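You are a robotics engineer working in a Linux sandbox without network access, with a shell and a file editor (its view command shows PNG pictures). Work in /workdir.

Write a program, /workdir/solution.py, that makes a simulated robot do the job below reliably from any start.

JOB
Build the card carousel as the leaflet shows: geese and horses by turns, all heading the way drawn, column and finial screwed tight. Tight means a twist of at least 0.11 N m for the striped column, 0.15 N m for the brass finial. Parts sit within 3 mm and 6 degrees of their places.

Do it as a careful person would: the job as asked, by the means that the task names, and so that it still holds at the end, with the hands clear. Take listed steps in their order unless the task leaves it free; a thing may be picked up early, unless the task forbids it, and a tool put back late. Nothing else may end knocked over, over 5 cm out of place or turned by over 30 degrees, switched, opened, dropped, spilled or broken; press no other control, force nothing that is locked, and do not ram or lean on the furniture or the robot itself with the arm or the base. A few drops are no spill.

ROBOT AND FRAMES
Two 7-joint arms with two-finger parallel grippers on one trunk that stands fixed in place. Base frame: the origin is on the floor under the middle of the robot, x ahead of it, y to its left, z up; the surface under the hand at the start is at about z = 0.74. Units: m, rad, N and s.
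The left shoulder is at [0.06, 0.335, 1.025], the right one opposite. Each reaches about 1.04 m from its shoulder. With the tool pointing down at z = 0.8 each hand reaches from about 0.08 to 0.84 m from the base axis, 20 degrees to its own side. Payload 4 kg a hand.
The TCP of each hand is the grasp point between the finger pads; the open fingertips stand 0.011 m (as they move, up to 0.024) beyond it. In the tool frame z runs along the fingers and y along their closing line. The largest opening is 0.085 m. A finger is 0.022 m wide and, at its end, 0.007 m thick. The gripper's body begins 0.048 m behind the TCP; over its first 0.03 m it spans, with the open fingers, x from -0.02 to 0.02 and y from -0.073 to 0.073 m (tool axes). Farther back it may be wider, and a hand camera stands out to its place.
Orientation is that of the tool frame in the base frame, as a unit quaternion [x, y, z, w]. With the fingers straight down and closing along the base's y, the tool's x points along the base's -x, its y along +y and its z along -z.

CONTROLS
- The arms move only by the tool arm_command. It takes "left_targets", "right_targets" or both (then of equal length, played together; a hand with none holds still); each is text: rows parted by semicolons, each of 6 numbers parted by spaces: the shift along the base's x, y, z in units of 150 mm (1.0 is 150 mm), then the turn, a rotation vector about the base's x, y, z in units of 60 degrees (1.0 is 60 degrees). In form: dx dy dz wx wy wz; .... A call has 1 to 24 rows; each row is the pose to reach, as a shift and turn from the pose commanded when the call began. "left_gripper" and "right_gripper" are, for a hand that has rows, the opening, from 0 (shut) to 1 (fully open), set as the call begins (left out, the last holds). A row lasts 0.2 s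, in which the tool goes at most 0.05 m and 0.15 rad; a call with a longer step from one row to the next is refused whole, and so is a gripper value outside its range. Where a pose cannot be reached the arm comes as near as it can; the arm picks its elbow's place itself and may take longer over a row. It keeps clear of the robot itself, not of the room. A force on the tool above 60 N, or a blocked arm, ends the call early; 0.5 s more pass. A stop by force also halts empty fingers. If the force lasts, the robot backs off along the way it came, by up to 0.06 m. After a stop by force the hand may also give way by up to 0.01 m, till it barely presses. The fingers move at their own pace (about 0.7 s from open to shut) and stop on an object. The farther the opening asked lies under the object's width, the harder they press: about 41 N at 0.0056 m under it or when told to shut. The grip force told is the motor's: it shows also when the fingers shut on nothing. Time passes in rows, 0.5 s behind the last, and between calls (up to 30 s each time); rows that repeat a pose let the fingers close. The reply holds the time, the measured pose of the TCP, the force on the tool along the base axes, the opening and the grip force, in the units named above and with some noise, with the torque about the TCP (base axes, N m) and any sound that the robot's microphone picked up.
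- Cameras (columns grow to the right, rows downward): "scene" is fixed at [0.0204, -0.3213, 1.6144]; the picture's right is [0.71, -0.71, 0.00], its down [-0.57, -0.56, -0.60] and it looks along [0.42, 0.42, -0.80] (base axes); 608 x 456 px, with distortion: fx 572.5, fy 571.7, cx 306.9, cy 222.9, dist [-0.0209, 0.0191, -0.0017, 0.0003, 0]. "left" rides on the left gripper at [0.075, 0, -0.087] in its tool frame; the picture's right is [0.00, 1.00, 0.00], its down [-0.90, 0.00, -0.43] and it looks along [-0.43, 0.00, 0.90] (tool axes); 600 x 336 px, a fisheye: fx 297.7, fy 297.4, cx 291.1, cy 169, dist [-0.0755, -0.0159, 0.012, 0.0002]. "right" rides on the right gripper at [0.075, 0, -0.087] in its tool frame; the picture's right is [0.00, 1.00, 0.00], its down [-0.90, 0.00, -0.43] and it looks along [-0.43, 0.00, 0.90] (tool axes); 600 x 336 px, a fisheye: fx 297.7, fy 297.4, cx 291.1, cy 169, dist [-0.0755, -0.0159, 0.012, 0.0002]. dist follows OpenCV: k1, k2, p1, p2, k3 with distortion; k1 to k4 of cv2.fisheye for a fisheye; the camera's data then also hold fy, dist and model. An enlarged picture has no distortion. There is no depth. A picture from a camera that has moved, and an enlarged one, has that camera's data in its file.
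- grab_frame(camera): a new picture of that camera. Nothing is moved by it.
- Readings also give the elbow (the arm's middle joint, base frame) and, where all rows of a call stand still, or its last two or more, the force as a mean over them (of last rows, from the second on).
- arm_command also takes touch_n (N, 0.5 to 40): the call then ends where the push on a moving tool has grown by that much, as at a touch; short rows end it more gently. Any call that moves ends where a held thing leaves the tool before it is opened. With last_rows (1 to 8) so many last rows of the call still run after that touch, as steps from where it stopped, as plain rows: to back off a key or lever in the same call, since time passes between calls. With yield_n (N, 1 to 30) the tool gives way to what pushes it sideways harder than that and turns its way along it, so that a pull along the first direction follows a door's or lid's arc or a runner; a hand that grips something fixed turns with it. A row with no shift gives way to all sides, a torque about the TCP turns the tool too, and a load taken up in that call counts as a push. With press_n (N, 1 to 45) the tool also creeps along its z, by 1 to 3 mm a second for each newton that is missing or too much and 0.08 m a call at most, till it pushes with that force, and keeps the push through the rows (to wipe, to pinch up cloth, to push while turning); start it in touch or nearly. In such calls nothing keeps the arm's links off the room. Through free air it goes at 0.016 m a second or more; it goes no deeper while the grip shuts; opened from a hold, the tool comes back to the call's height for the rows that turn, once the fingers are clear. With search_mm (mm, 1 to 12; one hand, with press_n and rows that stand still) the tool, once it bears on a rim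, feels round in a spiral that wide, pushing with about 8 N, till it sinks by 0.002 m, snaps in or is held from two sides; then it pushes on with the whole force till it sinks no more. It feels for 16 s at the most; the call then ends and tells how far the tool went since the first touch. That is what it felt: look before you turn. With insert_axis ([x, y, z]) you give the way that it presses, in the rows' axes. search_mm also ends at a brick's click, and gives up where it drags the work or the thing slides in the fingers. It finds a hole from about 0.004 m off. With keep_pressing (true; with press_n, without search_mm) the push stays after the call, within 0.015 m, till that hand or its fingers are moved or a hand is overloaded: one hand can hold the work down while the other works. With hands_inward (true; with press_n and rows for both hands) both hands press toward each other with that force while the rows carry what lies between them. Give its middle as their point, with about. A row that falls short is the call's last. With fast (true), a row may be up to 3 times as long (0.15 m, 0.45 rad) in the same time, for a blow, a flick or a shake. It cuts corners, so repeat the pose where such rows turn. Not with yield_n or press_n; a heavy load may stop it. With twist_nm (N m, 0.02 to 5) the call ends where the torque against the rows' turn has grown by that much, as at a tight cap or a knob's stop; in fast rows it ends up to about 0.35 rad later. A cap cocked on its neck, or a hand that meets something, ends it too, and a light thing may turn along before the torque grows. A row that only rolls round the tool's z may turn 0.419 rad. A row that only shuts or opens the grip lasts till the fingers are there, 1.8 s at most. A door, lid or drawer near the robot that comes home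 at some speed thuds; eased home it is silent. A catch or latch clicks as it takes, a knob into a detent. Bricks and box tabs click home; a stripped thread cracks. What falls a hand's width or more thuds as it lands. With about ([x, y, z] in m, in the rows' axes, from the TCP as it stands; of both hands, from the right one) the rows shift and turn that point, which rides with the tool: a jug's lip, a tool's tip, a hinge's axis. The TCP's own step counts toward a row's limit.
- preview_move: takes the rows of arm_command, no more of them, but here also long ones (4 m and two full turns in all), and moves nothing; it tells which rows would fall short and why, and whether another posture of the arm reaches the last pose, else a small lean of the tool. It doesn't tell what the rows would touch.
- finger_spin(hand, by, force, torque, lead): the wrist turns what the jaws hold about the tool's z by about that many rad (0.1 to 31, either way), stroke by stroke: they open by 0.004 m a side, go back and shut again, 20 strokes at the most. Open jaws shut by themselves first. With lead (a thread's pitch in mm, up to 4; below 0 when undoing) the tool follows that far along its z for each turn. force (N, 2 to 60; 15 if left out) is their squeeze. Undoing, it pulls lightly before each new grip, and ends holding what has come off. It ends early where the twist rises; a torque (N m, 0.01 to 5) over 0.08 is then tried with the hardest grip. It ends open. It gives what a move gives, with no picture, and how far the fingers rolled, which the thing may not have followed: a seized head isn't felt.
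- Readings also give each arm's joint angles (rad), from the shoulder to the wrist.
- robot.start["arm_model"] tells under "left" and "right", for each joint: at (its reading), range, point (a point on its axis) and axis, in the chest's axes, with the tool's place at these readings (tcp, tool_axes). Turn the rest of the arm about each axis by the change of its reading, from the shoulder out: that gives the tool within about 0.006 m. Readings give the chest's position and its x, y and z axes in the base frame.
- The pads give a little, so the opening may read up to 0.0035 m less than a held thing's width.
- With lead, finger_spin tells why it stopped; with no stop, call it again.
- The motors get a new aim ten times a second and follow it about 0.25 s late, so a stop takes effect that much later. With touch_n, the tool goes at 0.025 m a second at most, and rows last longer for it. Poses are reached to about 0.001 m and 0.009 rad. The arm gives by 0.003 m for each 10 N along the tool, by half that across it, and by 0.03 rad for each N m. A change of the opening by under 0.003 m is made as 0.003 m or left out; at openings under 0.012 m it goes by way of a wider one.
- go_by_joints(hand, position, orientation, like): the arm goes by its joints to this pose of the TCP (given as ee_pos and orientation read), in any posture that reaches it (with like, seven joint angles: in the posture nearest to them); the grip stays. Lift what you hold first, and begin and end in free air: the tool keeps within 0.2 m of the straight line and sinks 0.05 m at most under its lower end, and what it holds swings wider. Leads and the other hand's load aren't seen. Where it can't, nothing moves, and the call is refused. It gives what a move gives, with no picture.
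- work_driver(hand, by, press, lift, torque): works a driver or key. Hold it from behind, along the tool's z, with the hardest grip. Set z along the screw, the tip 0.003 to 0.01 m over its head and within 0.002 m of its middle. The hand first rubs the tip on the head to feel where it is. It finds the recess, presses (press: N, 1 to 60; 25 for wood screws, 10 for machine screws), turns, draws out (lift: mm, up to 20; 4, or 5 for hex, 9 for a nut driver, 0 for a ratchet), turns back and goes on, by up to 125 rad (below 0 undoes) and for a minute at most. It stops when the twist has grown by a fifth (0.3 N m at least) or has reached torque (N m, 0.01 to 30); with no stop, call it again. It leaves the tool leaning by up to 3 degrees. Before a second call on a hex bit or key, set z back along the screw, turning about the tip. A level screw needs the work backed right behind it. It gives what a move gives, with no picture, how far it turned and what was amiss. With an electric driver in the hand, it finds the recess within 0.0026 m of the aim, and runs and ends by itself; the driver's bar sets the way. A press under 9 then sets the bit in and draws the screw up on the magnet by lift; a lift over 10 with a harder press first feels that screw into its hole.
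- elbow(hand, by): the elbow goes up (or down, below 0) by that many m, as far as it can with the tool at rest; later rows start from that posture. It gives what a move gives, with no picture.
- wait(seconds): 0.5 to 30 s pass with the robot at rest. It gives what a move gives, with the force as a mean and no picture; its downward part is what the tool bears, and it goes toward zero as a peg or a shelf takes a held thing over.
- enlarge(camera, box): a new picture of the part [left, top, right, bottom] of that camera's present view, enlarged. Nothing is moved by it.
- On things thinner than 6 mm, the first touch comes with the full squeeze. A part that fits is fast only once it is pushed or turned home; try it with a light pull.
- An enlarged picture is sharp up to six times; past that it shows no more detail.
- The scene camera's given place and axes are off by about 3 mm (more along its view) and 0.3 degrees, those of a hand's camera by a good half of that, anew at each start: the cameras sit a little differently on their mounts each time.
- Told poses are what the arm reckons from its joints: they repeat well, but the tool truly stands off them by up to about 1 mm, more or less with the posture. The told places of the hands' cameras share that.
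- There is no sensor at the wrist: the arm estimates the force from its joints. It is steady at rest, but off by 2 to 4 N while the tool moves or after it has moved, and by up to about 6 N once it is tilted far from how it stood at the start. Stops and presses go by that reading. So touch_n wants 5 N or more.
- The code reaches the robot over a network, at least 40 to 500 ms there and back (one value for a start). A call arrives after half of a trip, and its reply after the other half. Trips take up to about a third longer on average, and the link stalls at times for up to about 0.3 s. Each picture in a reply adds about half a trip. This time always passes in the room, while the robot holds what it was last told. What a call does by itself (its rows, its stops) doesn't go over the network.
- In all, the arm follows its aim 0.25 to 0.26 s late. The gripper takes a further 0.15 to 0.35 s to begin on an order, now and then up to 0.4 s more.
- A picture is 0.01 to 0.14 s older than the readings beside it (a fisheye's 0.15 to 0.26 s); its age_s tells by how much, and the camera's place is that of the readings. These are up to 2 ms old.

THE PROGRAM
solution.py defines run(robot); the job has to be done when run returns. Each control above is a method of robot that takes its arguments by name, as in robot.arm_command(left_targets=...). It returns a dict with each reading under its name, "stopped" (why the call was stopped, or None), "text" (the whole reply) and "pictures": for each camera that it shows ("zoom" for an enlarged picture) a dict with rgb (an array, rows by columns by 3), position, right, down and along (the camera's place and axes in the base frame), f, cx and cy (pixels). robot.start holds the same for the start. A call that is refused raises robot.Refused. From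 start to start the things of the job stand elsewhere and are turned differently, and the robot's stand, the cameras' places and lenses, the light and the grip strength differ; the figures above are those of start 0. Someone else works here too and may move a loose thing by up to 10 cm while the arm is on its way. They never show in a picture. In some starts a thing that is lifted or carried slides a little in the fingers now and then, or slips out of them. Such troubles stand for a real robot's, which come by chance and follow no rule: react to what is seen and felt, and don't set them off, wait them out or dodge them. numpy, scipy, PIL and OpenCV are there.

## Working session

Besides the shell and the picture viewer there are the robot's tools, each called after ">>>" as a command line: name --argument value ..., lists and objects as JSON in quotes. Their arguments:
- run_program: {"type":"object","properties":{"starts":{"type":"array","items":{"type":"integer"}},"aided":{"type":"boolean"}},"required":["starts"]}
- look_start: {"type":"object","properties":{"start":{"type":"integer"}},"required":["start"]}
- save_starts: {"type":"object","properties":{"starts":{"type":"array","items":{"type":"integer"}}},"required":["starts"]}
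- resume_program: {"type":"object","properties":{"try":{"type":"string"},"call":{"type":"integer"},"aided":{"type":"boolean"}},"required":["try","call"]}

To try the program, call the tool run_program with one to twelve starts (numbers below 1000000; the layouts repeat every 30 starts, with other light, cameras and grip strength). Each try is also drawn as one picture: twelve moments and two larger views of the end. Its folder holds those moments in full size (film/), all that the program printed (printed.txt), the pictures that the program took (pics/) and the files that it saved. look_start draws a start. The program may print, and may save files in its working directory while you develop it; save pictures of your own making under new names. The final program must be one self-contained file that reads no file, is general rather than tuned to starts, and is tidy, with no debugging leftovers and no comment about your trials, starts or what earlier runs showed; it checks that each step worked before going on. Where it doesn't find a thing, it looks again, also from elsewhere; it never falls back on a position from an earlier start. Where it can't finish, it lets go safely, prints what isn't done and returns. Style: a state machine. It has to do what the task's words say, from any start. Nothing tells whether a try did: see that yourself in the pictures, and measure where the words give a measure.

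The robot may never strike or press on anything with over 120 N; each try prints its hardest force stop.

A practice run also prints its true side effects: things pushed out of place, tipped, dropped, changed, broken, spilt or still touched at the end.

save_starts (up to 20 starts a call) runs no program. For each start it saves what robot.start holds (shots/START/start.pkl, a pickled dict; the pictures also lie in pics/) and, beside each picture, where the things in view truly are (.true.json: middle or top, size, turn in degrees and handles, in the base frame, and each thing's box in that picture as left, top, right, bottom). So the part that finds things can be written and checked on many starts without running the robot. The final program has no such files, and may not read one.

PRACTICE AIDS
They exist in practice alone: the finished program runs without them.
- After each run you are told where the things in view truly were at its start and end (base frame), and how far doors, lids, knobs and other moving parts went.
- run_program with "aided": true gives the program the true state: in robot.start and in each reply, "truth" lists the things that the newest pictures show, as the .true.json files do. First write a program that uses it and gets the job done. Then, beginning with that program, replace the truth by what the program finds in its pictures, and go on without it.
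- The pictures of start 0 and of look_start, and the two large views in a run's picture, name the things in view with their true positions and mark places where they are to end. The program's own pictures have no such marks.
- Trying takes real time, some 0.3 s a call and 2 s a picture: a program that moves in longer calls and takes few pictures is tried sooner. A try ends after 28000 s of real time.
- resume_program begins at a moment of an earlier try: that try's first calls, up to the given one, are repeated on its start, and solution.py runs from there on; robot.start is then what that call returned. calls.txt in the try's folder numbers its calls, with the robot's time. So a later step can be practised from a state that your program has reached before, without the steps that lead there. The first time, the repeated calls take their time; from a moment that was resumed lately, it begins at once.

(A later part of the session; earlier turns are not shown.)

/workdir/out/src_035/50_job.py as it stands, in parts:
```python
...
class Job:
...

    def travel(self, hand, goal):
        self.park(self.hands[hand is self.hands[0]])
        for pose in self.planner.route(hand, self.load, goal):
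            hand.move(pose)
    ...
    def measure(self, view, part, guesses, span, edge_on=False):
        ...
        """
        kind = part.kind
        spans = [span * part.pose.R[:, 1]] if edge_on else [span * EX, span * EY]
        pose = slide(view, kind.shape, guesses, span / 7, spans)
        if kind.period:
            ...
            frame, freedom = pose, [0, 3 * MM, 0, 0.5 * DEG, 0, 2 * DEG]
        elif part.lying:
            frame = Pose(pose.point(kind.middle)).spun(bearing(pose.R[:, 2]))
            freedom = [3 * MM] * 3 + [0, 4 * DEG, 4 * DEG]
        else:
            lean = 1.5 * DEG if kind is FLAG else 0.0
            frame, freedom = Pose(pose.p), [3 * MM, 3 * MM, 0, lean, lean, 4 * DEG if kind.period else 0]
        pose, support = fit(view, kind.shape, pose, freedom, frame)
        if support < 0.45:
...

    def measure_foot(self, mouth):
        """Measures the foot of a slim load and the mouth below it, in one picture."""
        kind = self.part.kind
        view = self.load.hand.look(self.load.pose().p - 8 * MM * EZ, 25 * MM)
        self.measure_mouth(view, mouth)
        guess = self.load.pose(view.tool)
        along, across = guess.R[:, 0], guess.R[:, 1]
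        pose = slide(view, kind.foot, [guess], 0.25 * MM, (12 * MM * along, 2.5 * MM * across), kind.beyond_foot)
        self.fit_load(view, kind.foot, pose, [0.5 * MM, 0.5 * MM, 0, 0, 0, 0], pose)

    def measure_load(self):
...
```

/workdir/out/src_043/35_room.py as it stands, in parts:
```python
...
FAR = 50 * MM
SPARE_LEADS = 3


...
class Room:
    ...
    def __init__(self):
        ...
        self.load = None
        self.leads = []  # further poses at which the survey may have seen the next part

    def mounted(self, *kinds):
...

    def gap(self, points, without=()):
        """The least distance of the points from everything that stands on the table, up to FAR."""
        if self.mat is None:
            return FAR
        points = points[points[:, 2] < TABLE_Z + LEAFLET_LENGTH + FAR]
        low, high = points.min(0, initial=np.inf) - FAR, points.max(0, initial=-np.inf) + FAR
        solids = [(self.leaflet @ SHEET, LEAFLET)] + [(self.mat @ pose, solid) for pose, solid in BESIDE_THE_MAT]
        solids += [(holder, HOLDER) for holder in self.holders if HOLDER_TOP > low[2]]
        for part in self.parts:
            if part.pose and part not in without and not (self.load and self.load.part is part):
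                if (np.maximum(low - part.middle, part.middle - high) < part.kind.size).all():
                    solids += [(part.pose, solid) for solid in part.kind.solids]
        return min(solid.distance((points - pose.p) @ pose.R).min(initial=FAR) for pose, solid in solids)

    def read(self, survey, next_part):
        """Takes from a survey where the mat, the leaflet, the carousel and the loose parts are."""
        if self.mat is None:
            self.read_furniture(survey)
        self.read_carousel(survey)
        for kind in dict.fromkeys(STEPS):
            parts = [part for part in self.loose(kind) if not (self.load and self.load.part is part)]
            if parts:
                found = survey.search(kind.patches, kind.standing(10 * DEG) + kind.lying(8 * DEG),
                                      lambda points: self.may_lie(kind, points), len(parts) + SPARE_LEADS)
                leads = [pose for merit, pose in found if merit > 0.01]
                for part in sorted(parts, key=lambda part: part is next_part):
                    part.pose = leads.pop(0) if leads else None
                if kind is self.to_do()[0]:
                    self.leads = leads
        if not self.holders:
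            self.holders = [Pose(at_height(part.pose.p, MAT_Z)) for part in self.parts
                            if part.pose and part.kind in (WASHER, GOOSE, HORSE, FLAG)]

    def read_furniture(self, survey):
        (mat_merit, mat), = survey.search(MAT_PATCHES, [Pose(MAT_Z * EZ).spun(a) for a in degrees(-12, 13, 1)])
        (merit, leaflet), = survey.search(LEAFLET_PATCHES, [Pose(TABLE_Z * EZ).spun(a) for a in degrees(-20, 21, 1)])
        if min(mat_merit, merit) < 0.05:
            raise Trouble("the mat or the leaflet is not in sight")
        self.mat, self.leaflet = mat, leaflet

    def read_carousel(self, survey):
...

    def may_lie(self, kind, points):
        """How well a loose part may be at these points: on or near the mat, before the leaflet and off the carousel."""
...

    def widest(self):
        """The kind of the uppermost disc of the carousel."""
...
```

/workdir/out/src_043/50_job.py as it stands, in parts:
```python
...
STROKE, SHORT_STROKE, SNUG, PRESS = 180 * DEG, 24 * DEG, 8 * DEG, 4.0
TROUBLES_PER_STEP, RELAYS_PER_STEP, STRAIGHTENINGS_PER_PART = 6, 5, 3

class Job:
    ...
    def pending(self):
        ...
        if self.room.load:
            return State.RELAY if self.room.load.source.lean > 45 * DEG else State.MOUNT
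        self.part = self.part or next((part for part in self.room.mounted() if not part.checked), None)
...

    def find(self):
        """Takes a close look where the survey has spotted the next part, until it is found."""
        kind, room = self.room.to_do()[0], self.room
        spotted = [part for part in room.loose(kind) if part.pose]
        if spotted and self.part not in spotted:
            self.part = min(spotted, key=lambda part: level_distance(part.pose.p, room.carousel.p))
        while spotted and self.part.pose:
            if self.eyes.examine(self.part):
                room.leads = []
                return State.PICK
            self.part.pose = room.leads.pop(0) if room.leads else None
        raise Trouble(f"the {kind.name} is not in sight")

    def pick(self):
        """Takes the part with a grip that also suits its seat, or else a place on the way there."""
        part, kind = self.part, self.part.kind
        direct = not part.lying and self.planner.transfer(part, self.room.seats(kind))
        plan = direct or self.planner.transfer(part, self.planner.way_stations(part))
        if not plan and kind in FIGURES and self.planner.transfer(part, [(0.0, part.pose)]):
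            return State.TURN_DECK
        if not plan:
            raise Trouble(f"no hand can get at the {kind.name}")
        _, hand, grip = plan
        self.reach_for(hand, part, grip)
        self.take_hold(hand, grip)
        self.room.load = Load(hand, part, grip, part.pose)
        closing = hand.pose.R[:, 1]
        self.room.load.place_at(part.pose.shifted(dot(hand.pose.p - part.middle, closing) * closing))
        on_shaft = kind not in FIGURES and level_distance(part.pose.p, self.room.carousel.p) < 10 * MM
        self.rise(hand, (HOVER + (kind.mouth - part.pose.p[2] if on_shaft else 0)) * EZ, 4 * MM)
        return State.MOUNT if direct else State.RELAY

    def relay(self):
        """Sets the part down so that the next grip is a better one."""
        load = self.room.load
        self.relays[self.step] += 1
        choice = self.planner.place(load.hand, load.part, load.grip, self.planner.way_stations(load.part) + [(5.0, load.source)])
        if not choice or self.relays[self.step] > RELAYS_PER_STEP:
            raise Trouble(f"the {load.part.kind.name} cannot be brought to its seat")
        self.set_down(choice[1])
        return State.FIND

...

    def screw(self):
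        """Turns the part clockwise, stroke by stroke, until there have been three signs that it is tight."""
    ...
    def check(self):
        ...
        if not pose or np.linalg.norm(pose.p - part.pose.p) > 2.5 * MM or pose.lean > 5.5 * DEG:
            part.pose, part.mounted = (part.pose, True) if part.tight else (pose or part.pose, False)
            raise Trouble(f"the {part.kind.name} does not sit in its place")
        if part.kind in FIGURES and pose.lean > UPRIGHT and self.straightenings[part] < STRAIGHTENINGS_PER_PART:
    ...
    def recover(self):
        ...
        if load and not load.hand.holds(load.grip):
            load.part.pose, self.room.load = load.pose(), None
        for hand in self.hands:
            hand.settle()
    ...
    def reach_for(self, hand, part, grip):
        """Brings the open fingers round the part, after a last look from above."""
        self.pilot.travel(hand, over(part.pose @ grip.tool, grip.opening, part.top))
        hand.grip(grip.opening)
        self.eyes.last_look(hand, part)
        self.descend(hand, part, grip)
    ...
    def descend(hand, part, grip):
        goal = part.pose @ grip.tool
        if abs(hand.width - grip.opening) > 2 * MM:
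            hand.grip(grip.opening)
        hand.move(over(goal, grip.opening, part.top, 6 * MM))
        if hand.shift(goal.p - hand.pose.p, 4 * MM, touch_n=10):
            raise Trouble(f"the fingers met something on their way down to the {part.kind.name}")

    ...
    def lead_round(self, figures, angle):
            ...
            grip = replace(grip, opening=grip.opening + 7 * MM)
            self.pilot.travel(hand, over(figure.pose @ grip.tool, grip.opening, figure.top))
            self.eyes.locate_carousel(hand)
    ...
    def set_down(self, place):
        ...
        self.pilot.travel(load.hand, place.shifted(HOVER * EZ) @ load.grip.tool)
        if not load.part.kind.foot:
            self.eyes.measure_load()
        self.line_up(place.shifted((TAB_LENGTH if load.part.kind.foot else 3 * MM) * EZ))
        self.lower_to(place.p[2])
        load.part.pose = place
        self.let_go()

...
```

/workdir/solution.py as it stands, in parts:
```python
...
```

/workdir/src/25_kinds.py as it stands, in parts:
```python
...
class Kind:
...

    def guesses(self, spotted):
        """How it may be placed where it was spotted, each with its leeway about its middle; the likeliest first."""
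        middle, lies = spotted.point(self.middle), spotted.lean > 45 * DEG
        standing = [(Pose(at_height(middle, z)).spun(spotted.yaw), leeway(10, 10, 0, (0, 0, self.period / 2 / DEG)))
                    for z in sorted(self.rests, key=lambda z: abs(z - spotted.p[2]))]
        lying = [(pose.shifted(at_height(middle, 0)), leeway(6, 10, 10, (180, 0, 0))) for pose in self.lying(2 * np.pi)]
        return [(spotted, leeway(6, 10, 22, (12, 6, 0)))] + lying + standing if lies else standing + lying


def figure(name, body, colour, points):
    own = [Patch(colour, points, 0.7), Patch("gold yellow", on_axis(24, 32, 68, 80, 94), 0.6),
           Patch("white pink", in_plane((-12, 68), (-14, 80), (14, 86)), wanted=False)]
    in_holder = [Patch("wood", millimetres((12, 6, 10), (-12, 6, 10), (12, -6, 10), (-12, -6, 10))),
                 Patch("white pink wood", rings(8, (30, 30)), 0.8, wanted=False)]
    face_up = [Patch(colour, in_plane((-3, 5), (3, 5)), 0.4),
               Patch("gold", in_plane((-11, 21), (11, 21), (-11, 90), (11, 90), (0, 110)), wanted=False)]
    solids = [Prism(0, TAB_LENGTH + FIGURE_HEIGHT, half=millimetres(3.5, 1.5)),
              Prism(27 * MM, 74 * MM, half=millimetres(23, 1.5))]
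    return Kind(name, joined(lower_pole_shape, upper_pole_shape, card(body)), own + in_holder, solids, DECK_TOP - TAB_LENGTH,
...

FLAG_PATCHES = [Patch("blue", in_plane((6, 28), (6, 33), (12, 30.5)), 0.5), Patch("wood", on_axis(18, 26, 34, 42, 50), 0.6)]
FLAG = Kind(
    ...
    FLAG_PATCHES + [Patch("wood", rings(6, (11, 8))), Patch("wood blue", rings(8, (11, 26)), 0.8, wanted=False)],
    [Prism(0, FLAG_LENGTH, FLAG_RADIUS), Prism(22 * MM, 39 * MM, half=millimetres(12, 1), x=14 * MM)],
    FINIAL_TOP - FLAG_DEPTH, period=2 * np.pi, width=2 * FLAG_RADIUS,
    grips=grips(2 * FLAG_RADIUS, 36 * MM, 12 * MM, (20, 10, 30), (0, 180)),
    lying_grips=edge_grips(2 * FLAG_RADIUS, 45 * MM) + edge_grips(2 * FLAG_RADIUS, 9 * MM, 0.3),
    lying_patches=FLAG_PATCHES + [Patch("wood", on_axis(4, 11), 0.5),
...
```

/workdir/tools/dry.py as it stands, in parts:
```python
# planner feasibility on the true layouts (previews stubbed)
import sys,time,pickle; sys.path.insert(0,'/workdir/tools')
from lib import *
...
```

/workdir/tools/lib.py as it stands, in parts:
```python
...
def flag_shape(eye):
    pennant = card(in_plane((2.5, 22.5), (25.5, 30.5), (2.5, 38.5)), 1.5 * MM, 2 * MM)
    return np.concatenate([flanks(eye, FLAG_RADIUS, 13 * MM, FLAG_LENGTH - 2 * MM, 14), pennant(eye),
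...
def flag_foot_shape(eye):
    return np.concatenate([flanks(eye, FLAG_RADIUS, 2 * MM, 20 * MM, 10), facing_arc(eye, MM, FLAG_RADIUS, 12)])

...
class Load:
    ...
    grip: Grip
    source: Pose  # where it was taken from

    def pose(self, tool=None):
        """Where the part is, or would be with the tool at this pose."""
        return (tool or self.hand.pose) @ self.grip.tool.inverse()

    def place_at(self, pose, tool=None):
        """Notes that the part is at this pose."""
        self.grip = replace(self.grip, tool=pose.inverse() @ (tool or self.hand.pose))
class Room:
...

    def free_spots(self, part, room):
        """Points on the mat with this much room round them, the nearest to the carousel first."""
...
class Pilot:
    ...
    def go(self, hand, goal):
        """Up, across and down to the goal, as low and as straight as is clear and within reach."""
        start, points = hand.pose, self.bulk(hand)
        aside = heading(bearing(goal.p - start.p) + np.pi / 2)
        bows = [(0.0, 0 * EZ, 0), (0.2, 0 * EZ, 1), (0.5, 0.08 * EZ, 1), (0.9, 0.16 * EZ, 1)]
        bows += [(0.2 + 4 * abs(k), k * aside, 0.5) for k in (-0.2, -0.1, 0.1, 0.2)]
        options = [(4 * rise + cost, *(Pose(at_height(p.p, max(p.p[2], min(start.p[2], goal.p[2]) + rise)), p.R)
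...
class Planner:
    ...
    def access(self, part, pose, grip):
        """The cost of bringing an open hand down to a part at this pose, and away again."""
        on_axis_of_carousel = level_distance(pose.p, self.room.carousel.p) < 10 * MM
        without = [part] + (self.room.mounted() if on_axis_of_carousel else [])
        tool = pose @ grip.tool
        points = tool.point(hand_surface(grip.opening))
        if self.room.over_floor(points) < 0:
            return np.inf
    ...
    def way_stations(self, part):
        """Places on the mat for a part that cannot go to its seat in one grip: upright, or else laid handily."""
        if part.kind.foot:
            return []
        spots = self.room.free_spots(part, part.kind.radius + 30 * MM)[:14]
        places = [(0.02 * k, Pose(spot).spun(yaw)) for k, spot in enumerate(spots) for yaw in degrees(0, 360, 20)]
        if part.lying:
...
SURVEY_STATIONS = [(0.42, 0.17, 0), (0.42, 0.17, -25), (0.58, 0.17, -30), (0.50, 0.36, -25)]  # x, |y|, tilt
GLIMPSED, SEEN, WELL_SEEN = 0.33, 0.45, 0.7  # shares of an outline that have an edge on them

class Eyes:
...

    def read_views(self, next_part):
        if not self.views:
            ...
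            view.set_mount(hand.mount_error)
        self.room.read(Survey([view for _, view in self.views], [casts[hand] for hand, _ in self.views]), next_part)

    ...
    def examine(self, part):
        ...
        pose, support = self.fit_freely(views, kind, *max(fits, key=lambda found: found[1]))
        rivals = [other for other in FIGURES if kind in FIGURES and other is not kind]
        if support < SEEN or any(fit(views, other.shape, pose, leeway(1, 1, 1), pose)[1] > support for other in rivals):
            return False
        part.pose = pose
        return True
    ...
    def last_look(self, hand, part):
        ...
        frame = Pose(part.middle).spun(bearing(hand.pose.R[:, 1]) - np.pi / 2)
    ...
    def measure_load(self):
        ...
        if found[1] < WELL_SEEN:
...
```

```bash
cd /workdir; cat > /tmp/e.py <<'E'
import sys,re; sys.path.insert(0,'/workdir/tools')
from ed import sub
s=open('/workdir/src/25_kinds.py').read()
a=s.index('    def guesses(self, spotted):'); b=s.index('def figure(name')
s=s[:a]+'''    def guesses(self, spotted):
        """How it may be placed where it was spotted, each with its leeway about its middle; the likeliest first."""
        middle, sector, spin = spotted.point(self.middle), 60 * DEG, 32 if self.period else 0
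        yaws = sector * np.array([0, 3, 1, -1, 2, -2] if self.period > sector else [0])
        standing = [(Pose(at_height(middle, z)).spun(spotted.yaw + yaw), leeway(10, 10, 0, (0, 0, spin)))
                    for z in sorted(self.rests, key=lambda z: abs(z - spotted.p[2])) for yaw in yaws]
        if spotted.lean < 45 * DEG:
            tipped = [(spotted, leeway(10, 10, 12, (20, 20, spin)))]
            upright = tipped + standing if spotted.p[2] > HOLDER_TOP + 5 * MM else standing + tipped
        elif self.foot:
            return [(spotted @ Pose(R=turn(flip * EZ)), leeway(8, 12, 8, (25, 12, 35))) for flip in (0, np.pi)]
        else:
            upright = [(spotted, leeway(6, 10, 0.17 * self.height / MM, (12, 12, 0)))] + standing
        lying = [] if self.foot else self.lying(sector, (MAT_Z,))
        return upright + [(pose.shifted(at_height(middle, 0)), leeway(8, 10, 10, (32, 25, 0))) for pose in lying]


'''+s[b:]
open('/workdir/src/25_kinds.py','w').write(s)
s=open('/workdir/src/35_room.py').read()
a=s.index('    def gap(self, points'); b=s.index('    def read_furniture')
s=s[:a]+'''    def gap(self, points, without=()):
        """The least distance of the points from everything that stands on the table, up to FAR."""
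        if self.mat is None:
            return FAR
        points = points[points[:, 2] < TABLE_Z + LEAFLET_LENGTH + FAR]
        low, high = points.min(0, initial=np.inf) - FAR, points.max(0, initial=-np.inf) + FAR
        solids = [(self.leaflet @ SHEET, LEAFLET)] + [(self.mat @ pose, solid) for pose, solid in BESIDE_THE_MAT]
        solids += [(holder, HOLDER) for holder in self.holders if HOLDER_TOP > low[2]]
        for part in self.standing_about():
            if part not in without and (np.maximum(low - part.middle, part.middle - high) < part.kind.size).all():
                solids += [(part.pose, solid) for solid in part.kind.solids]
        return min(solid.distance((points - pose.p) @ pose.R).min(initial=FAR) for pose, solid in solids)

    def standing_about(self):
        """The parts that have been seen and are not in a hand."""
        return [part for part in self.parts if part.pose and not (self.load and self.load.part is part)]

    def read(self, survey, sought):
        """Takes from a survey where the mat, the leaflet, the carousel and the loose parts are.

        The larger parts are placed first. The sought part, if there is one, may also have fallen.
        """
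        if self.mat is None:
            self.read_furniture(survey)
        self.read_carousel(survey)
        loose = [part for part in self.parts if not part.mounted and not (self.load and self.load.part is part)]
        for part in loose:
            part.pose = None
        for kind in sorted({part.kind for part in loose}, key=lambda kind: (-kind.size, kind.name)):
            lying = kind.lying(8 * DEG, FLOORS[:1]) if kind is COLUMN else []
            spotted = self.spot(survey, kind, kind.patches, kind.standing(10 * DEG) + lying)
            for part in loose:
                if part.kind is kind and part is not sought and spotted:
                    part.pose = spotted.pop(0)[1]
            if sought in loose and sought.kind is kind:
                self.leads = self.leads_for(survey, kind, spotted)
                sought.pose = self.leads.pop(0) if self.leads else None
        if not self.holders:
            self.holders = [Pose(at_height(part.pose.p, MAT_Z)) for part in self.parts
                            if part.pose and part.kind in (WASHER, GOOSE, HORSE, FLAG)]

    def spot(self, survey, kind, patches, attitudes):
        """Where a loose part may be, as (merit, pose), best first; a place that a bulky part takes up counts less."""
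        bulky = [(part.pose, solid) for part in self.standing_about() if not part.kind.foot for solid in part.kind.solids]

        def vacancy(pose):
            points = pose.point(kind.surface)
            taken = np.any([solid.distance((points - at.p) @ at.R) < MM for at, solid in bulky], axis=0)
            return max(1 - 3 * taken.mean(), 0.1)

        found = survey.search(patches, attitudes, self.on_table, 30) if attitudes else []
        return sorted([(merit * vacancy(pose), pose) for merit, pose in found if merit > 0.03], key=lambda f: -f[0])

    def leads_for(self, survey, kind, standing):
        """The poses at which to look for the sought part, the likeliest first."""
        def nearness(merit, pose):
            off = level_distance(pose.point(kind.middle), self.left_at.point(kind.middle)) if self.left_at else 0.0
            return merit * (0.15 + np.exp(-(off / 0.13) ** 2)), pose

        def best(found, count):
            return sorted([nearness(*lead) for lead in found], key=lambda lead: -lead[0])[:count]

        fallen = self.spot(survey, kind, kind.lying_patches or kind.patches, kind.lying(10 * DEG, FLOORS))
        found = best(standing, 3) + [(merit * (1.0 if self.left_at else 0.25), pose) for merit, pose in best(fallen, 3)]
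        on_carousel = self.left_at and level_distance(self.left_at.p, self.carousel.p) < BASE_RADIUS
        leads = [pose for _, pose in sorted(found, key=lambda lead: -lead[0])]
        return leads[:1] + [self.left_at] + leads[1:] if on_carousel else leads

'''+s[b:]
a=s.index('    def may_lie(self'); b=s.index('    def widest(self')
s=s[:a]+'''    def on_table(self, points):
        """How well a loose part may be at these points: on or near the mat, and before the leaflet."""
        on_plan, on_mat = self.leaflet.inverse().point(points), self.mat.inverse().point(points)
        return (((on_plan[..., 0] < 0) | (np.abs(on_plan[..., 1]) > LEAFLET_HALF_WIDTH))
                * self.on_mat(points, np.array([0.2, 0.06])) * np.where(on_mat[..., 0] > -MAT_HALF[0] - 0.02, 1.0, 0.3))

'''+s[b:]
open('/workdir/src/35_room.py','w').write(s)
sub('35_room','SPARE_LEADS = 3\n','FLOORS = ((MAT_Z + TABLE_Z) / 2, MAT_Z + 8 * MM, BASE_TOP, DECK_TOP + 2 * MM)  # under a part that lies, flat or propped\n',
'''        self.leads = []  # further poses at which the survey may have seen the next part
''','''        self.leads = []      # further poses at which the survey may have seen the sought part
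        self.left_at = None  # where that part has left the hand
''')
E
python3 /tmp/e.py; bash tools/build.sh; cat > tools/fall.py <<'E'
# leads and close fits on the saved drops of run 043
import sys; sys.path.insert(0,"/workdir/tools")
from sv2 import *
ims=[]
for r in range(49,54):
    S,c=survey_of('runs/043_start%d/viewsD.pkl'%r)
    for f in sorted(glob.glob('runs/043_start%d/fallen_*.pkl'%r)):
        V,t=pickle.load(open(f,'rb')); k=KINDS[t['name'].split()[-1]]
        if t['tilt']<45 or (len(sys.argv)>1 and k.name not in sys.argv[1:]): continue
        V=[thaw(v) for v in V]; room=Room()
        for p in room.parts[:4 if r in(49,51,52) else 3]: p.mounted=p.checked=True
        part=room.loose(k)[0]
        if k in FIGURES: room.parts=[p for p in room.parts if p.kind is not k or p is part]
        room.left_at=Pose(np.array(t['centre'])+[.04,.03,.06]); t0=time.time(); room.read(S,part); L=[part.pose]+room.leads
        d=[level_distance(p.point(k.middle),t['centre']) for p in L]; n=next((i for i,p in enumerate(L) if d[i]<.025 and (p.lean>.8 or k is FINIAL)),None)
        s='%s %s rank %s (%.0fs)'%(r,f[25:-4],n,time.time()-t0); t0=time.time()
        if n is not None:
            fits=[]
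            for g,sp in k.guesses(L[n]):
                fits.append(find(V,k.shape,g,sp,g@Pose(k.middle)))
                if fits[-1][1]>WELL_SEEN: break
            p,su=max(fits,key=lambda x:x[1]); p,su=Eyes.fit_freely(V,k,p,su)
            s+=' '+' '.join('%.2f'%x[1] for x in fits)+' -> %.2f d%s tilt %.0f/%d %.0fs'%(su,((np.array(t['centre'])-p.point(k.middle))*1000).round(),p.lean/DEG,t['tilt'],time.time()-t0)
            ims.append(overlay(V[0],k.shape,p))
        print(s,flush=True)
sheet(ims,7,228)
E
python3 tools/fall.py
```

```text
49 2_finial rank 0 (6s) 0.32 0.41 0.95 -> 0.95 d[ 0. -0.  0.] tilt 111/111 3s
49 _goose rank 0 (3s) 0.29 0.37 -> 0.83 d[ 1. -1.  0.] tilt 78/78 8s
49 _horse rank 0 (3s) 0.80 -> 0.80 d[ 0. -1. -1.] tilt 97/97 5s
49 _horse rank 0 (3s) 0.80 -> 0.80 d[0. 0. 0.] tilt 98/98 5s
50 0_flag rank 0 (7s) 0.67 0.43 -> 0.67 d[-4.  9.  6.] tilt 95/95 4s
50 2_finial rank 0 (4s) 0.43 0.49 0.48 0.47 1.00 -> 1.00 d[ 1. -1.  1.] tilt 90/90 6s
50 _goose rank 0 (4s) 0.92 -> 0.92 d[ 0. -0.  0.] tilt 103/103 4s
50 _goose rank 0 (3s) 0.90 -> 0.90 d[ 1. -0.  0.] tilt 102/102 5s
50 _horse rank 0 (3s) 0.64 0.42 -> 0.64 d[ 0. -0.  1.] tilt 88/88 9s
50 _horse rank None (3s)
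51 0_flag rank 0 (5s) 0.63 0.47 -> 0.63 d[-10.  -7.   0.] tilt 92/90 3s
51 _goose rank 0 (3s) 0.82 -> 0.82 d[ 0. -0.  0.] tilt 90/90 4s
51 _goose rank 0 (3s) 0.84 -> 0.84 d[-1. -0. -0.] tilt 112/112 5s
51 _horse rank 0 (3s) 0.77 -> 0.77 d[-1.  1.  1.] tilt 104/104 5s
51 _horse rank 0 (3s) 0.81 -> 0.81 d[-0.  0.  1.] tilt 83/83 5s
52 0_flag rank 0 (5s) 0.72 -> 0.72 d[  2. -11.  -1.] tilt 90/90 2s
52 _goose rank 0 (3s) 0.86 -> 0.86 d[-0. -1.  0.] tilt 99/99 4s
52 _goose rank 0 (3s) 0.91 -> 0.91 d[ 1. -0.  1.] tilt 111/111 5s
52 _horse rank 0 (3s) 0.77 -> 0.77 d[-1. -0. -0.] tilt 80/80 5s
52 _horse rank 0 (3s) 0.77 -> 0.77 d[-0.  0.  0.] tilt 90/90 5s
53 0_flag rank 0 (6s) 0.78 -> 0.78 d[-12.   1.  -0.] tilt 90/90 2s
53 2_finial rank 0 (3s) 0.33 0.41 0.97 -> 0.97 d[-1.  0. -1.] tilt 112/112 3s
53 _goose rank 0 (3s) 0.92 -> 0.92 d[-1.  1. -0.] tilt 103/103 5s
53 _goose rank 0 (3s) 0.84 -> 0.84 d[-0.  1. -1.] tilt 90/90 4s
53 _horse rank 0 (3s) 0.80 -> 0.80 d[-0.  1. -1.] tilt 81/81 5s
53 _horse rank 0 (3s) 0.63 0.40 -> 0.76 d[ 0. -0. -0.] tilt 97/97 9s
```

```bash
cd /workdir; cat > /tmp/a.py <<'E'
import sys; sys.path.insert(0,"/workdir/tools")
from off import *
def ortho(v,pose,x,z,y,s=.0001):
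    X,Z=np.meshgrid(np.arange(x[0],x[1],s*1000)*MM,np.arange(z[1],z[0],-s*1000)*MM); eye=pose.inverse().point(v.eye)
    P=pose.point(np.stack([X,0*X+np.sign(eye[1])*y*MM,Z],-1)); im=np.nan_to_num(v.colours(P)).astype(np.uint8)[...,::-1].copy()
    f=lambda a,b:(int((a-x[0])/s/1000*8),int((z[1]-b)/s/1000*8))
    for a in range(-30,31,5): cv2.line(im,f(a,z[0]),f(a,z[0]+1),(255,255,255),1,8,3)
    for b in range(0,110,5): cv2.line(im,f(x[0],b),f(x[0]+1+(b%10==0),b),(255,255,255),1,8,3)
    return im,f
ims=[]
for fn,k in (('52/fallen_10_flag',FLAG),('53/fallen_10_flag',FLAG),('52/fallen_5_goose',GOOSE),('52/fallen_7_horse',HORSE)):
    V,t=pickle.load(open('runs/043_start%s.pkl'%fn,'rb')); V=[thaw(v) for v in V]
    S=None
    import sv2; S,c=sv2.survey_of('runs/043_start%s/viewsD.pkl'%fn[:2]); c=np.array(t['centre'])
    (m,g),=S.search(k.lying_patches,k.lying(10*DEG,FLOORS),lambda p:np.linalg.norm(p[...,:2]-c[:2],axis=-1)<.02)
    g,sp=k.guesses(g)[0]; p,su=find(V,k.shape,g,sp,g@Pose(k.middle)); print(su)
    im,f=ortho(V[0],p,(-8,30) if k is FLAG else (-19,19),(-4,62),0 if k is FLAG else 1.5)
    eye=p.inverse().point(V[0].eye)
    for q in k.shape(eye)[:,0]:
        y=0 if k is FLAG else np.sign(eye[1])*.0015; q=q+(eye-q)*(y-q[1])/(eye[1]-q[1]); cv2.circle(im,f(q[0]*1000,q[2]*1000),10,(255,0,255),-1,16,3)
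    if k is not FLAG:
        for a,b in((7,9.6),(7,2.5),(5.5,0),(-5.5,0),(-7,2.5),(-7,9.6)): cv2.circle(im,f(a,b),16,(0,0,255),-1,16,3)
    ims.append(im)
cv2.imwrite('out/a.png',np.hstack(ims))
E
python3 /tmp/a.py
```

```text
0.7222222222222222
0.7777777777777778
0.9128065395095368
0.7676537585421412
```

View /workdir/out/a.png

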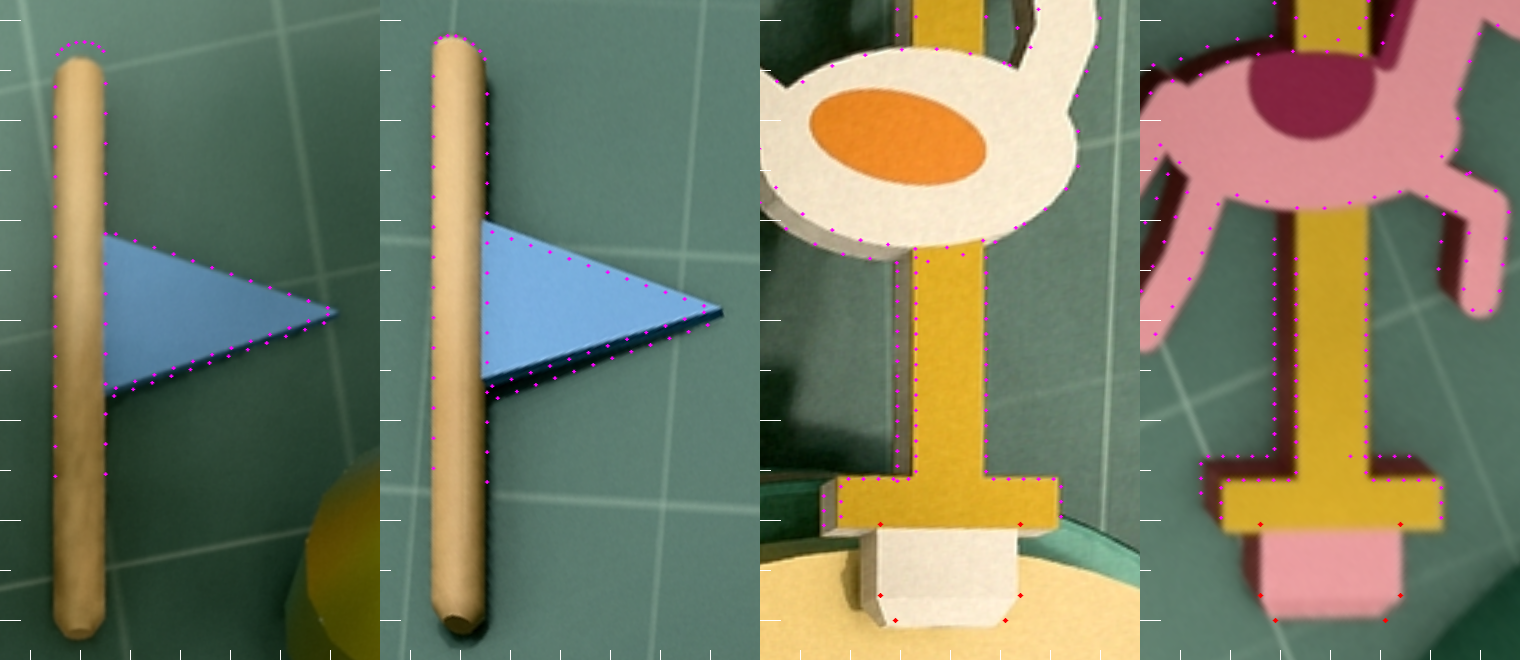

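```bash
cd /workdir; cat > /tmp/e.py <<'E'
import sys,re; sys.path.insert(0,'/workdir/tools')
from ed import sub
sub('20_shapes','in_plane((2.5, 22.5), (25.5, 30.5), (2.5, 38.5)), 1.5 * MM','in_plane((2.5, 23.9), (25.5, 31.9), (2.5, 39.9)), 1.2 * MM',
 'facing_arc(eye, MM, FLAG_RADIUS, 12)','facing_arc(eye, 1.5 * MM, FLAG_RADIUS, 12)')
sub('25_kinds','in_plane((6, 28), (6, 33), (12, 30.5))','in_plane((6, 29.5), (6, 34.5), (12, 32))','Prism(22 * MM, 39 * MM,','Prism(24 * MM, 40 * MM,',
 'edge_grips(2 * FLAG_RADIUS, 45 * MM)','edge_grips(2 * FLAG_RADIUS, 44 * MM, spare=12 * MM)' if 0 else 'edge_grips(2 * FLAG_RADIUS, 45 * MM)')
sub('35_room',
'''    source: Pose  # where it was taken from

''','''    source: Pose       # where it was taken from
    goal: Pose = None  # where it is being put

    @property
    def taken_lying(self):
        return self.source.lean > 45 * DEG

''',
'''    def free_spots(self, part, room):''','''    def places(self, kind, taken_lying):
        """The seats for a part; a figure that is taken up lying may first be stood in any free slot, either way round."""
        slots = [(1.0, self.carousel.shifted(DECK.seat * EZ) @ seat.spun(flip)) for k, seat in enumerate(SEATS)
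                 for flip in (0, np.pi) if kind in FIGURES and taken_lying and k not in self.riders()]
        return self.seats(kind) + slots

    def is_seat(self, kind, pose):
        return any(level_distance(pose.p, seat.p) < 5 * MM and turn_between(pose, seat) < 10 * DEG
                   for _, seat in self.seats(kind))

    def free_spots(self, part, room):''')
sub('40_plan',
'''        start, points = hand.pose, self.bulk(hand)
''','''        start, points = hand.pose, self.bulk(hand)
        if min(self.room.gap(goal.shifted(rise * EZ).point(points)) for rise in np.arange(0, 0.1, 0.015)) < 2 * MM:
            raise Trouble(f"no room for the {hand.side} hand")
''',
'''    def travel(self, hand, goal):
        self.park(self.other(hand))
''','''    def travel(self, hand, goal, opening=None):
        self.park(self.other(hand))
        if opening and abs(hand.width - opening) > 2 * MM:
            hand.grip(opening)
''',
'''        on_axis_of_carousel = level_distance(pose.p, self.room.carousel.p) < 10 * MM
        without = [part] + (self.room.mounted() if on_axis_of_carousel else [])
''','''        on_shaft = not part.kind.foot and level_distance(pose.p, self.room.carousel.p) < 10 * MM
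        without = [part] + (self.room.mounted() if on_shaft else [])
''',
'''        if self.room.over_floor(points) < 0:''','''        if self.room.over_floor(points) < -0.3 * MM:''',
'''        if part.kind.foot:
            return []
        spots = self.room.free_spots(part, part.kind.radius + 30 * MM)[:14]
''','''        kind = part.kind
        spots = [] if kind.foot else self.room.free_spots(part, kind.radius + 30 * MM)[:14]
''',
'''        if part.lying:
            steep = LAID.inverse() @ Pose(part.kind.middle[2] * EX, tool_axes(0, -45 * DEG))
            for spot in self.room.free_spots(part, part.kind.size + 20 * MM)[:8]:
                for pose in part.kind.lying(30 * DEG, (MAT_Z,)):
                    pose = pose.shifted(at_height(spot, 0))
                    places.append((2.5 + min(hand.effort(pose @ steep) for hand in self.hands), pose))
''','''        for spot in self.room.free_spots(part, kind.size + 20 * MM)[:12] if part.lying else []:
            for pose in kind.lying(30 * DEG, (MAT_Z + 2 * MM,)):
                steep = Pose(spot, tool_axes(bearing(pose.R[:, 2]), -45 * DEG))
                cramped = tightness(self.room.gap(steep.point(hand_surface(20 * MM)), [part]), 4 * MM, 20 * MM)
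                places.append((2.5 + cramped + min(hand.effort(steep) for hand in self.hands), pose.shifted(at_height(spot, 0))))
''')
sub('45_eyes',
'''    def read_views(self, next_part):''','''    def read_views(self, sought):''',
'''for hand, _ in self.views]), next_part)''','''for hand, _ in self.views]), sought)''',
'''        rivals = [other for other in FIGURES if kind in FIGURES and other is not kind]
        if support < SEEN or any(fit(views, other.shape, pose, leeway(1, 1, 1), pose)[1] > support for other in rivals):
            return False
''','''        rivals = [fit(views, other.shape, pose, leeway(1, 1, 1), pose)[1] for other in FIGURES
                  if kind in FIGURES and other is not kind]
        if support < (max(FIGURE_SEEN, *rivals) if rivals else SEEN):
            return False
''',
'GLIMPSED, SEEN, WELL_SEEN = 0.33, 0.45, 0.7','GLIMPSED, SEEN, FIGURE_SEEN, WELL_SEEN = 0.33, 0.45, 0.58, 0.7',
'leeway(0 if kind.foot else 5, 5, 0,','leeway(0 if kind.foot and not part.lying else 5, 5, 0,',
'''    def measure_foot(self, mouth):
        """Measures the foot of a slim load and the mouth below it, in one picture."""
        load = self.room.load
        kind, view = load.part.kind, load.hand.look(load.pose().p - 8 * MM * EZ, 25 * MM)
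        self.measure_mouth(view, mouth, 1.6)
        self.note_load(view, *find([view], kind.foot, load.pose(view.tool), leeway(12, 2.5), blank=kind.beyond_foot))
''','''    def measure_foot(self, mouth):
        """Measures the foot of a slim load and the mouth below it, from one place."""
        load = self.room.load
        kind, view = load.part.kind, load.hand.look(load.pose().p - 8 * MM * EZ, 25 * MM)
        self.measure_mouth(view, mouth, 1.6)
        if load.taken_lying:
            self.measure_load()
        else:
            self.note_load(view, *find([view], kind.foot, load.pose(view.tool), leeway(12, 2.5), blank=kind.beyond_foot))
''',
'''        found = find([view], kind.shape, load.pose(view.tool), leeway(4, 0.8, 2, (0.6, 3, 0)), pads)
''','''        askew = 4 if kind.foot else 0.6
        found = find([view], kind.shape, load.pose(view.tool), leeway(4, 0.8, 2, (askew, 3, askew - 0.6)), pads)
''',
'leeway(8, 0.8, 10, (0.6, 15, 0)), pads)','leeway(8, 0.8, 10, (askew, 15, askew - 0.6)), pads)')
s=open('/workdir/src/50_job.py').read()
a=s.index('    def find(self):'); b=s.index('    def screw(self):')
s=s[:a]+'''    def find(self):
        """Takes a close look where the survey has spotted the next part, until it is found."""
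        room = self.room
        if not self.part or not self.part.pose:
            self.part = min(room.loose(self.part.kind if self.part else room.to_do()[0]),
                            key=lambda part: level_distance(part.pose.p, room.carousel.p) if part.pose else np.inf)
        part = self.part
        while part.pose and not self.eyes.examine(part):
            part.pose = room.leads.pop(0) if room.leads else None
        if not part.pose:
            raise Trouble(f"the {part.kind.name} is not in sight")
        fell, room.leads, room.left_at = room.left_at is not None, [], None
        if fell and part.kind is CANOPY and level_distance(part.pose.p, room.carousel.p) > CANOPY_RADIUS:
            self.part = None
            return State.REVIEW
        return State.PICK

    def pick(self):
        """Takes the part with a grip that also suits its seat, or else a place on the way there."""
        part, kind, planner = self.part, self.part.kind, self.planner
        direct = (kind.foot or not part.lying) and planner.transfer(part, self.room.places(kind, part.lying))
        if not direct and kind in FIGURES and (not part.lying or self.relays[self.step] % 4):
            if planner.transfer(part, [(0.0, part.pose)]):
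                return State.TURN_DECK
        plan = direct or planner.transfer(part, planner.way_stations(part))
        if not plan:
            raise Trouble(f"no hand can get at the {kind.name}")
        _, hand, grip = plan
        self.reach_for(hand, part, grip)
        self.take_hold(hand, grip)
        self.room.load = Load(hand, part, grip, part.pose)
        closing = hand.pose.R[:, 1]
        self.room.load.place_at(part.pose.shifted(dot(hand.pose.p - part.middle, closing) * closing))
        on_axis_of_carousel = level_distance(part.pose.p, self.room.carousel.p) < 10 * MM
        self.rise(hand, (HOVER + (kind.mouth - part.pose.p[2] if on_axis_of_carousel else 0)) * EZ, 4 * MM)
        return State.MOUNT if direct else State.RELAY

    def relay(self):
        """Sets the part down so that the next grip is a better one."""
        load = self.room.load
        self.relays[self.step] += 1
        choice = self.planner.place(load.hand, load.part, load.grip, self.planner.way_stations(load.part) + [(5.0, load.source)])
        if not choice or self.relays[self.step] > RELAYS_PER_STEP:
            raise Trouble(f"the {load.part.kind.name} cannot be brought to its seat")
        self.set_down(choice[1])
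        return State.FIND

    def mount(self):
        """Puts the part in the hand onto the carousel."""
        room, load = self.room, self.room.load
        hand, part, kind = load.hand, load.part, load.part.kind
        choice = self.planner.place(hand, part, load.grip, room.places(kind, load.taken_lying))
        if not choice:
            return State.RELAY
        seat = room.carousel.inverse() @ choice[1]
        mouth, rest = (Pose(at_height(seat.p, z), seat.R) for z in (kind.mouth, kind.seat + kind.thread))
        self.eyes.sight(mouth)
        load.goal = room.carousel @ rest
        self.pilot.travel(hand, room.carousel @ mouth.shifted(HOVER * EZ) @ load.grip.tool)
        if kind.foot:
            self.eyes.measure_foot(mouth)
        else:
            self.eyes.measure_load()
        self.line_up(room.carousel @ mouth @ Pose(PROBES[self.misses[part] % len(PROBES)]))
        foot = self.lower_to(rest.p[2], lightly=kind in FIGURES)
        if foot.p[2] < (mouth.p[2] + rest.p[2]) / 2:
            if room.is_seat(kind, room.carousel @ rest):
                room.add_to_carousel(part, room.carousel @ rest)
            else:
                part.pose = room.left_at = room.carousel @ rest
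            self.let_go()
            return self.pending()
        on_rim = foot.p[2] < kind.mouth + 10 * MM
        if on_rim:
            load.place_at(Pose(at_height(foot.p, kind.mouth), foot.R))  # the rim tells the foot's true height
        self.rise(hand, HOVER * EZ, 4 * MM)
        self.misses[part] += 1
        if self.misses[part] % 4 == 0 or not on_rim:
            raise Trouble(f"the {kind.name} does not go into its seat")
        return State.MOUNT

'''+s[b:]
open('/workdir/src/50_job.py','w').write(s)
sub('50_job',
'''            return State.RELAY if self.room.load.source.lean > 45 * DEG else State.MOUNT''',
'''            return State.RELAY if self.room.load.taken_lying and not self.room.load.part.kind.foot else State.MOUNT''',
'''            part.pose, part.mounted = (part.pose, True) if part.tight else (pose or part.pose, False)
''','''            if not part.tight:
                part.pose = self.room.left_at = pose or part.pose
                part.mounted = False
''',
'''        self.relays[self.step] += 1
        if self.relays[self.step] > RELAYS_PER_STEP or not self.lead_round(self.room.mounted(*FIGURES), 45 * DEG):
''','''        self.relays[self.step] += 1
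        to_the_robot = min((wrap(np.pi - bearing(place.p - self.room.carousel.p))
                            for _, place in self.room.places(self.part.kind, self.part.lying)), key=abs)
        angle = np.copysign(45 * DEG, to_the_robot)
        if self.relays[self.step] > RELAYS_PER_STEP or not self.lead_round(self.room.mounted(*FIGURES), angle):
''',
'''            load.part.pose, self.room.load = load.pose(), None
''','''            over_its_goal = load.goal and level_distance(load.pose().p, load.goal.p) < 15 * MM
            load.part.pose, self.room.left_at, self.room.load = None, load.goal if over_its_goal else load.pose(), None
''',
'''        self.pilot.travel(hand, over(part.pose @ grip.tool, grip.opening, part.top))
        hand.grip(grip.opening)
''','''        self.pilot.travel(hand, over(part.pose @ grip.tool, grip.opening, part.top), grip.opening)
''',
'''        if abs(hand.width - grip.opening) > 2 * MM:
            hand.grip(grip.opening)
        hand.move(over(goal''','''        hand.move(over(goal''',
'''        if hand.shift(goal.p - hand.pose.p, 4 * MM, touch_n=10):
''','''        if hand.shift(goal.p - hand.pose.p, 4 * MM, touch_n=10) and hand.pose.p[2] > goal.p[2] + 1.5 * MM:
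''',
'''over(figure.pose @ grip.tool, grip.opening, figure.top))''','''over(figure.pose @ grip.tool, grip.opening, figure.top), grip.opening)''',
'''        if not load.part.kind.foot:
            self.eyes.measure_load()
        self.line_up(place.shifted((TAB_LENGTH if load.part.kind.foot else 3 * MM) * EZ))
        self.lower_to(place.p[2])
        load.part.pose = place
''','''        into_holder = load.part.kind.foot and not load.taken_lying
        if not into_holder:
            self.eyes.measure_load()
        self.line_up(place.shifted((TAB_LENGTH if into_holder else 3 * MM) * EZ))
        self.lower_to(place.p[2])
        load.part.pose = self.room.left_at = place
''',
'RELAYS_PER_STEP, STRAIGHTENINGS_PER_PART = 6, 5, 3','RELAYS_PER_STEP, STRAIGHTENINGS_PER_PART = 10, 10, 3')
E
python3 /tmp/e.py; bash tools/build.sh; python3 tools/fall.py flag; cd tools; python3 refit.py "/workdir/runs/03[78]_*/f*flag_examine.pkl" "/workdir/runs/043_*/f*flag_examine.pkl" 2>&1 | tail; cat dry.py | head -40
```

```text
50 0_flag rank 0 (7s) 0.83 -> 0.83 d[-5.  8.  6.] tilt 95/95 2s
51 0_flag rank 0 (5s) 0.72 -> 0.72 d[-9. -8.  0.] tilt 89/90 2s
52 0_flag rank 0 (5s) 0.83 -> 0.83 d[  1. -11.  -1.] tilt 90/90 2s
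53 0_flag rank 0 (6s) 0.89 -> 0.89 d[-12.  -0.  -1.] tilt 90/90 2s
038_start45 f133_flag_examine 0.53 lean 0.0 d[ -0.7 -11.7  -0.5] tilt 4 dyaw -3 | free 0.93 lean 4.4 [-0.  -0.4 -0.4] 
043_start50 f081_flag_examine 0.50 lean 0.0 d[  0.9 -11.2  -0.5] tilt 2 dyaw -1 | free 0.89 lean 1.9 [-0.2  0.5 -0.6] 
043_start51 f077_flag_examine 0.53 lean 0.0 d[ -0.3 -11.7  -0.5] tilt 3 dyaw -2 | free 0.97 lean 3.0 [-0.3  0.5 -0.7] 
043_start52 f066_flag_examine 0.51 lean 0.0 d[ -0.1 -11.4  -0.5] tilt 3 dyaw -3 | free 0.97 lean 2.9 [-0.2  0.2 -0.3] 
043_start53 f094_flag_examine 0.62 lean 0.0 d[  0.4 -11.2  -0.5] tilt 2 dyaw -2 | free 0.97 lean 2.2 [0.4 0.3 0.7] 
# planner feasibility on the true layouts (previews stubbed)
import sys,time,pickle; sys.path.insert(0,'/workdir/tools')
from lib import *
from tab import truth
import glob
def leaflets():
    L={}
    for s in range(30):
        for t in truth(s):
            if 'leaflet' in t['name']: L[s]=t
    for f in glob.glob('runs/01[56]_*/survey.pkl'):
        for o in pickle.load(open(f,'rb')):
            for t in o['truth']:
                if 'leaflet' in t['name']: L[int(f[-13:-11])%30]=t
    return L
import os
if not os.path.exists('out/leaflets.pkl'): pickle.dump(leaflets(),open('out/leaflets.pkl','wb'))
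LF=pickle.load(open('out/leaflets.pkl','rb'))
class Robot:
    def __init__(s,n): s.start=pickle.load(open(f'shots/{n}/start.pkl','rb'))
def put(h,pose):
    r=h.link.readings; r[h.side+'_ee_pos']=pose.p; r[h.side+'_orientation']=Rotation.from_matrix(pose.R).as_quat()
    q=list(r[h.side+'_joint angles']); q[6]=h.sense*h.posture(pose)[3]; r[h.side+'_joint angles']=q
WORST=[0]
def follow(h,way,step=0):
    WORST[0]=max(WORST[0],h.strain(way).max()); put(h,way[-1])
Hand.can_follow=lambda *a: True
Hand.follow=follow
def setup(n,flip=0,shift=0*EZ):
    job=Job(Robot(n)); room=job.room; T=truth(n); g=lambda w:[t for t in T if t['name'].split()[-1]==w]
    b=g('base')[0]; yaw=(b['yaw']+90)*DEG
    room.mat=Pose(at_height(b['centre'],MAT_Z)-0.055*heading(yaw)).spun(yaw)
    l=LF.get(n,dict(centre=np.array(b['centre'])+[0.28,0,0],yaw=-90)); ly=(l['yaw']+90)*DEG
    room.leaflet=Pose(at_height(l['centre'],TABLE_Z)-0.0975*heading(ly)).spun(ly)
    room.move_carousel(Pose(at_height(b['centre'],0)+shift))
    for kind in dict.fromkeys(STEPS):
        for part,t in zip(room.loose(kind),g(kind.name)):
            part.pose=Pose(at_height(t['centre'],kind.rests[0])).spun(t['yaw']*DEG)
            if kind is FLAG: part.pose=part.pose@Pose(-0.0115*EX)
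            if kind is COLUMN and t['tilt']>45: part.pose=Pose(t['centre']).spun(t['yaw']*DEG+flip*np.pi)@LAID@Pose(-kind.middle)
```

```bash
cd /workdir
tools/sol.sh 043_start52/state_0569.pkl "sum(j.troubles.values())>7 or j.step>=7" "j.state=State.SURVEY; j.room.left_at=None"; ls runs/043_start52/state* | tail -2
```

```text
runs/043_start52/state_0365.pkl
runs/043_start52/state_0569.pkl
```

>>> resume_program --try "043_start52" --call 569 --aided true

```text
start 52: the program ran to its end; ended at 1298 s after 416 calls; force stops 0; side effects: none; picture: runs/044_start52/film.png
truly, at the start (base frame, m): carousel base middle [0.503, 0.054, 0.78], turned -91.0 degrees; plastic washer middle [0.341, 0.191, 0.759], turned -91.0 degrees; carousel deck middle [0.322, 0.315, 0.762], turned 9.0 degrees; carousel goose middle [0.476, -0.101, 0.801], turned -91.0 degrees; carousel horse middle [0.475, -0.176, 0.801], turned -91.0 degrees; carousel goose middle [0.554, -0.252, 0.801], turned -91.0 degrees; carousel horse middle [0.556, -0.103, 0.801], turned -91.0 degrees; carousel goose middle [0.555, -0.177, 0.801], turned -91.0 degrees; carousel horse middle [0.474, -0.251, 0.801], turned -91.0 degrees; striped canopy middle [0.535, 0.318, 0.773], turned -91.0 degrees; pennant flag middle [0.365, -0.197, 0.777], turned -91.0 degrees; striped column middle [0.637, 0.246, 0.755], turned -97.0 degrees; brass finial middle [0.43, -0.122, 0.762], turned -170.0 degrees; carousel project board middle [0.448, 0.054, 0.751], turned -91.0 degrees
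truly, at the end (base frame, m): carousel base middle [0.504, 0.053, 0.78], turned -91.0 degrees; carousel deck middle [0.504, 0.054, 0.786], turned -108.0 degrees; carousel goose middle [0.465, 0.019, 0.824], turned -48.0 degrees; carousel horse middle [0.533, -0.187, 0.759], turned -117.0 degrees; carousel goose middle [0.415, -0.346, 0.749], turned 138.0 degrees; carousel horse middle [0.524, -0.072, 0.75], turned 157.0 degrees; carousel goose middle [0.481, 0.161, 0.769], turned -168.0 degrees; carousel horse middle [0.474, -0.251, 0.801], turned -91.0 degrees; striped canopy middle [0.535, 0.318, 0.773], turned -91.0 degrees; pennant flag middle [0.427, -0.058, 0.751], turned -82.0 degrees; striped column middle [0.504, 0.053, 0.865], turned -30.0 degrees; brass finial middle [0.457, -0.075, 0.762], turned -163.0 degrees; battery light bar middle [0.529, -0.515, 0.757], turned -90.0 degrees; tree layer middle [0.576, -0.515, 0.799], turned -90.0 degrees; scalloped mount middle [0.624, -0.515, 0.799], turned -90.0 degrees; grass layer middle [0.675, -0.515, 0.799], turned -90.0 degrees
FIND: the goose is not in sight
MOUNT: the carousel is not where it was seen
MOUNT: the carousel is not where it was seen
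MOUNT: the carousel is not where it was seen
SURVEY: the right arm did not get through: stopped in row 20 (right hand): the held thing left the tool; the commanded pose is now the measured one
PICK: the right hand was stopped on its way up: stopped in row 7 (right hand): the held thing left the tool; the commanded pose is now the measured one
FIND: the goose is not in sight
RELAY: the right arm did not get through: stopped in row 3 (right hand): the held thing left the tool; the commanded pose is now the measured one
```

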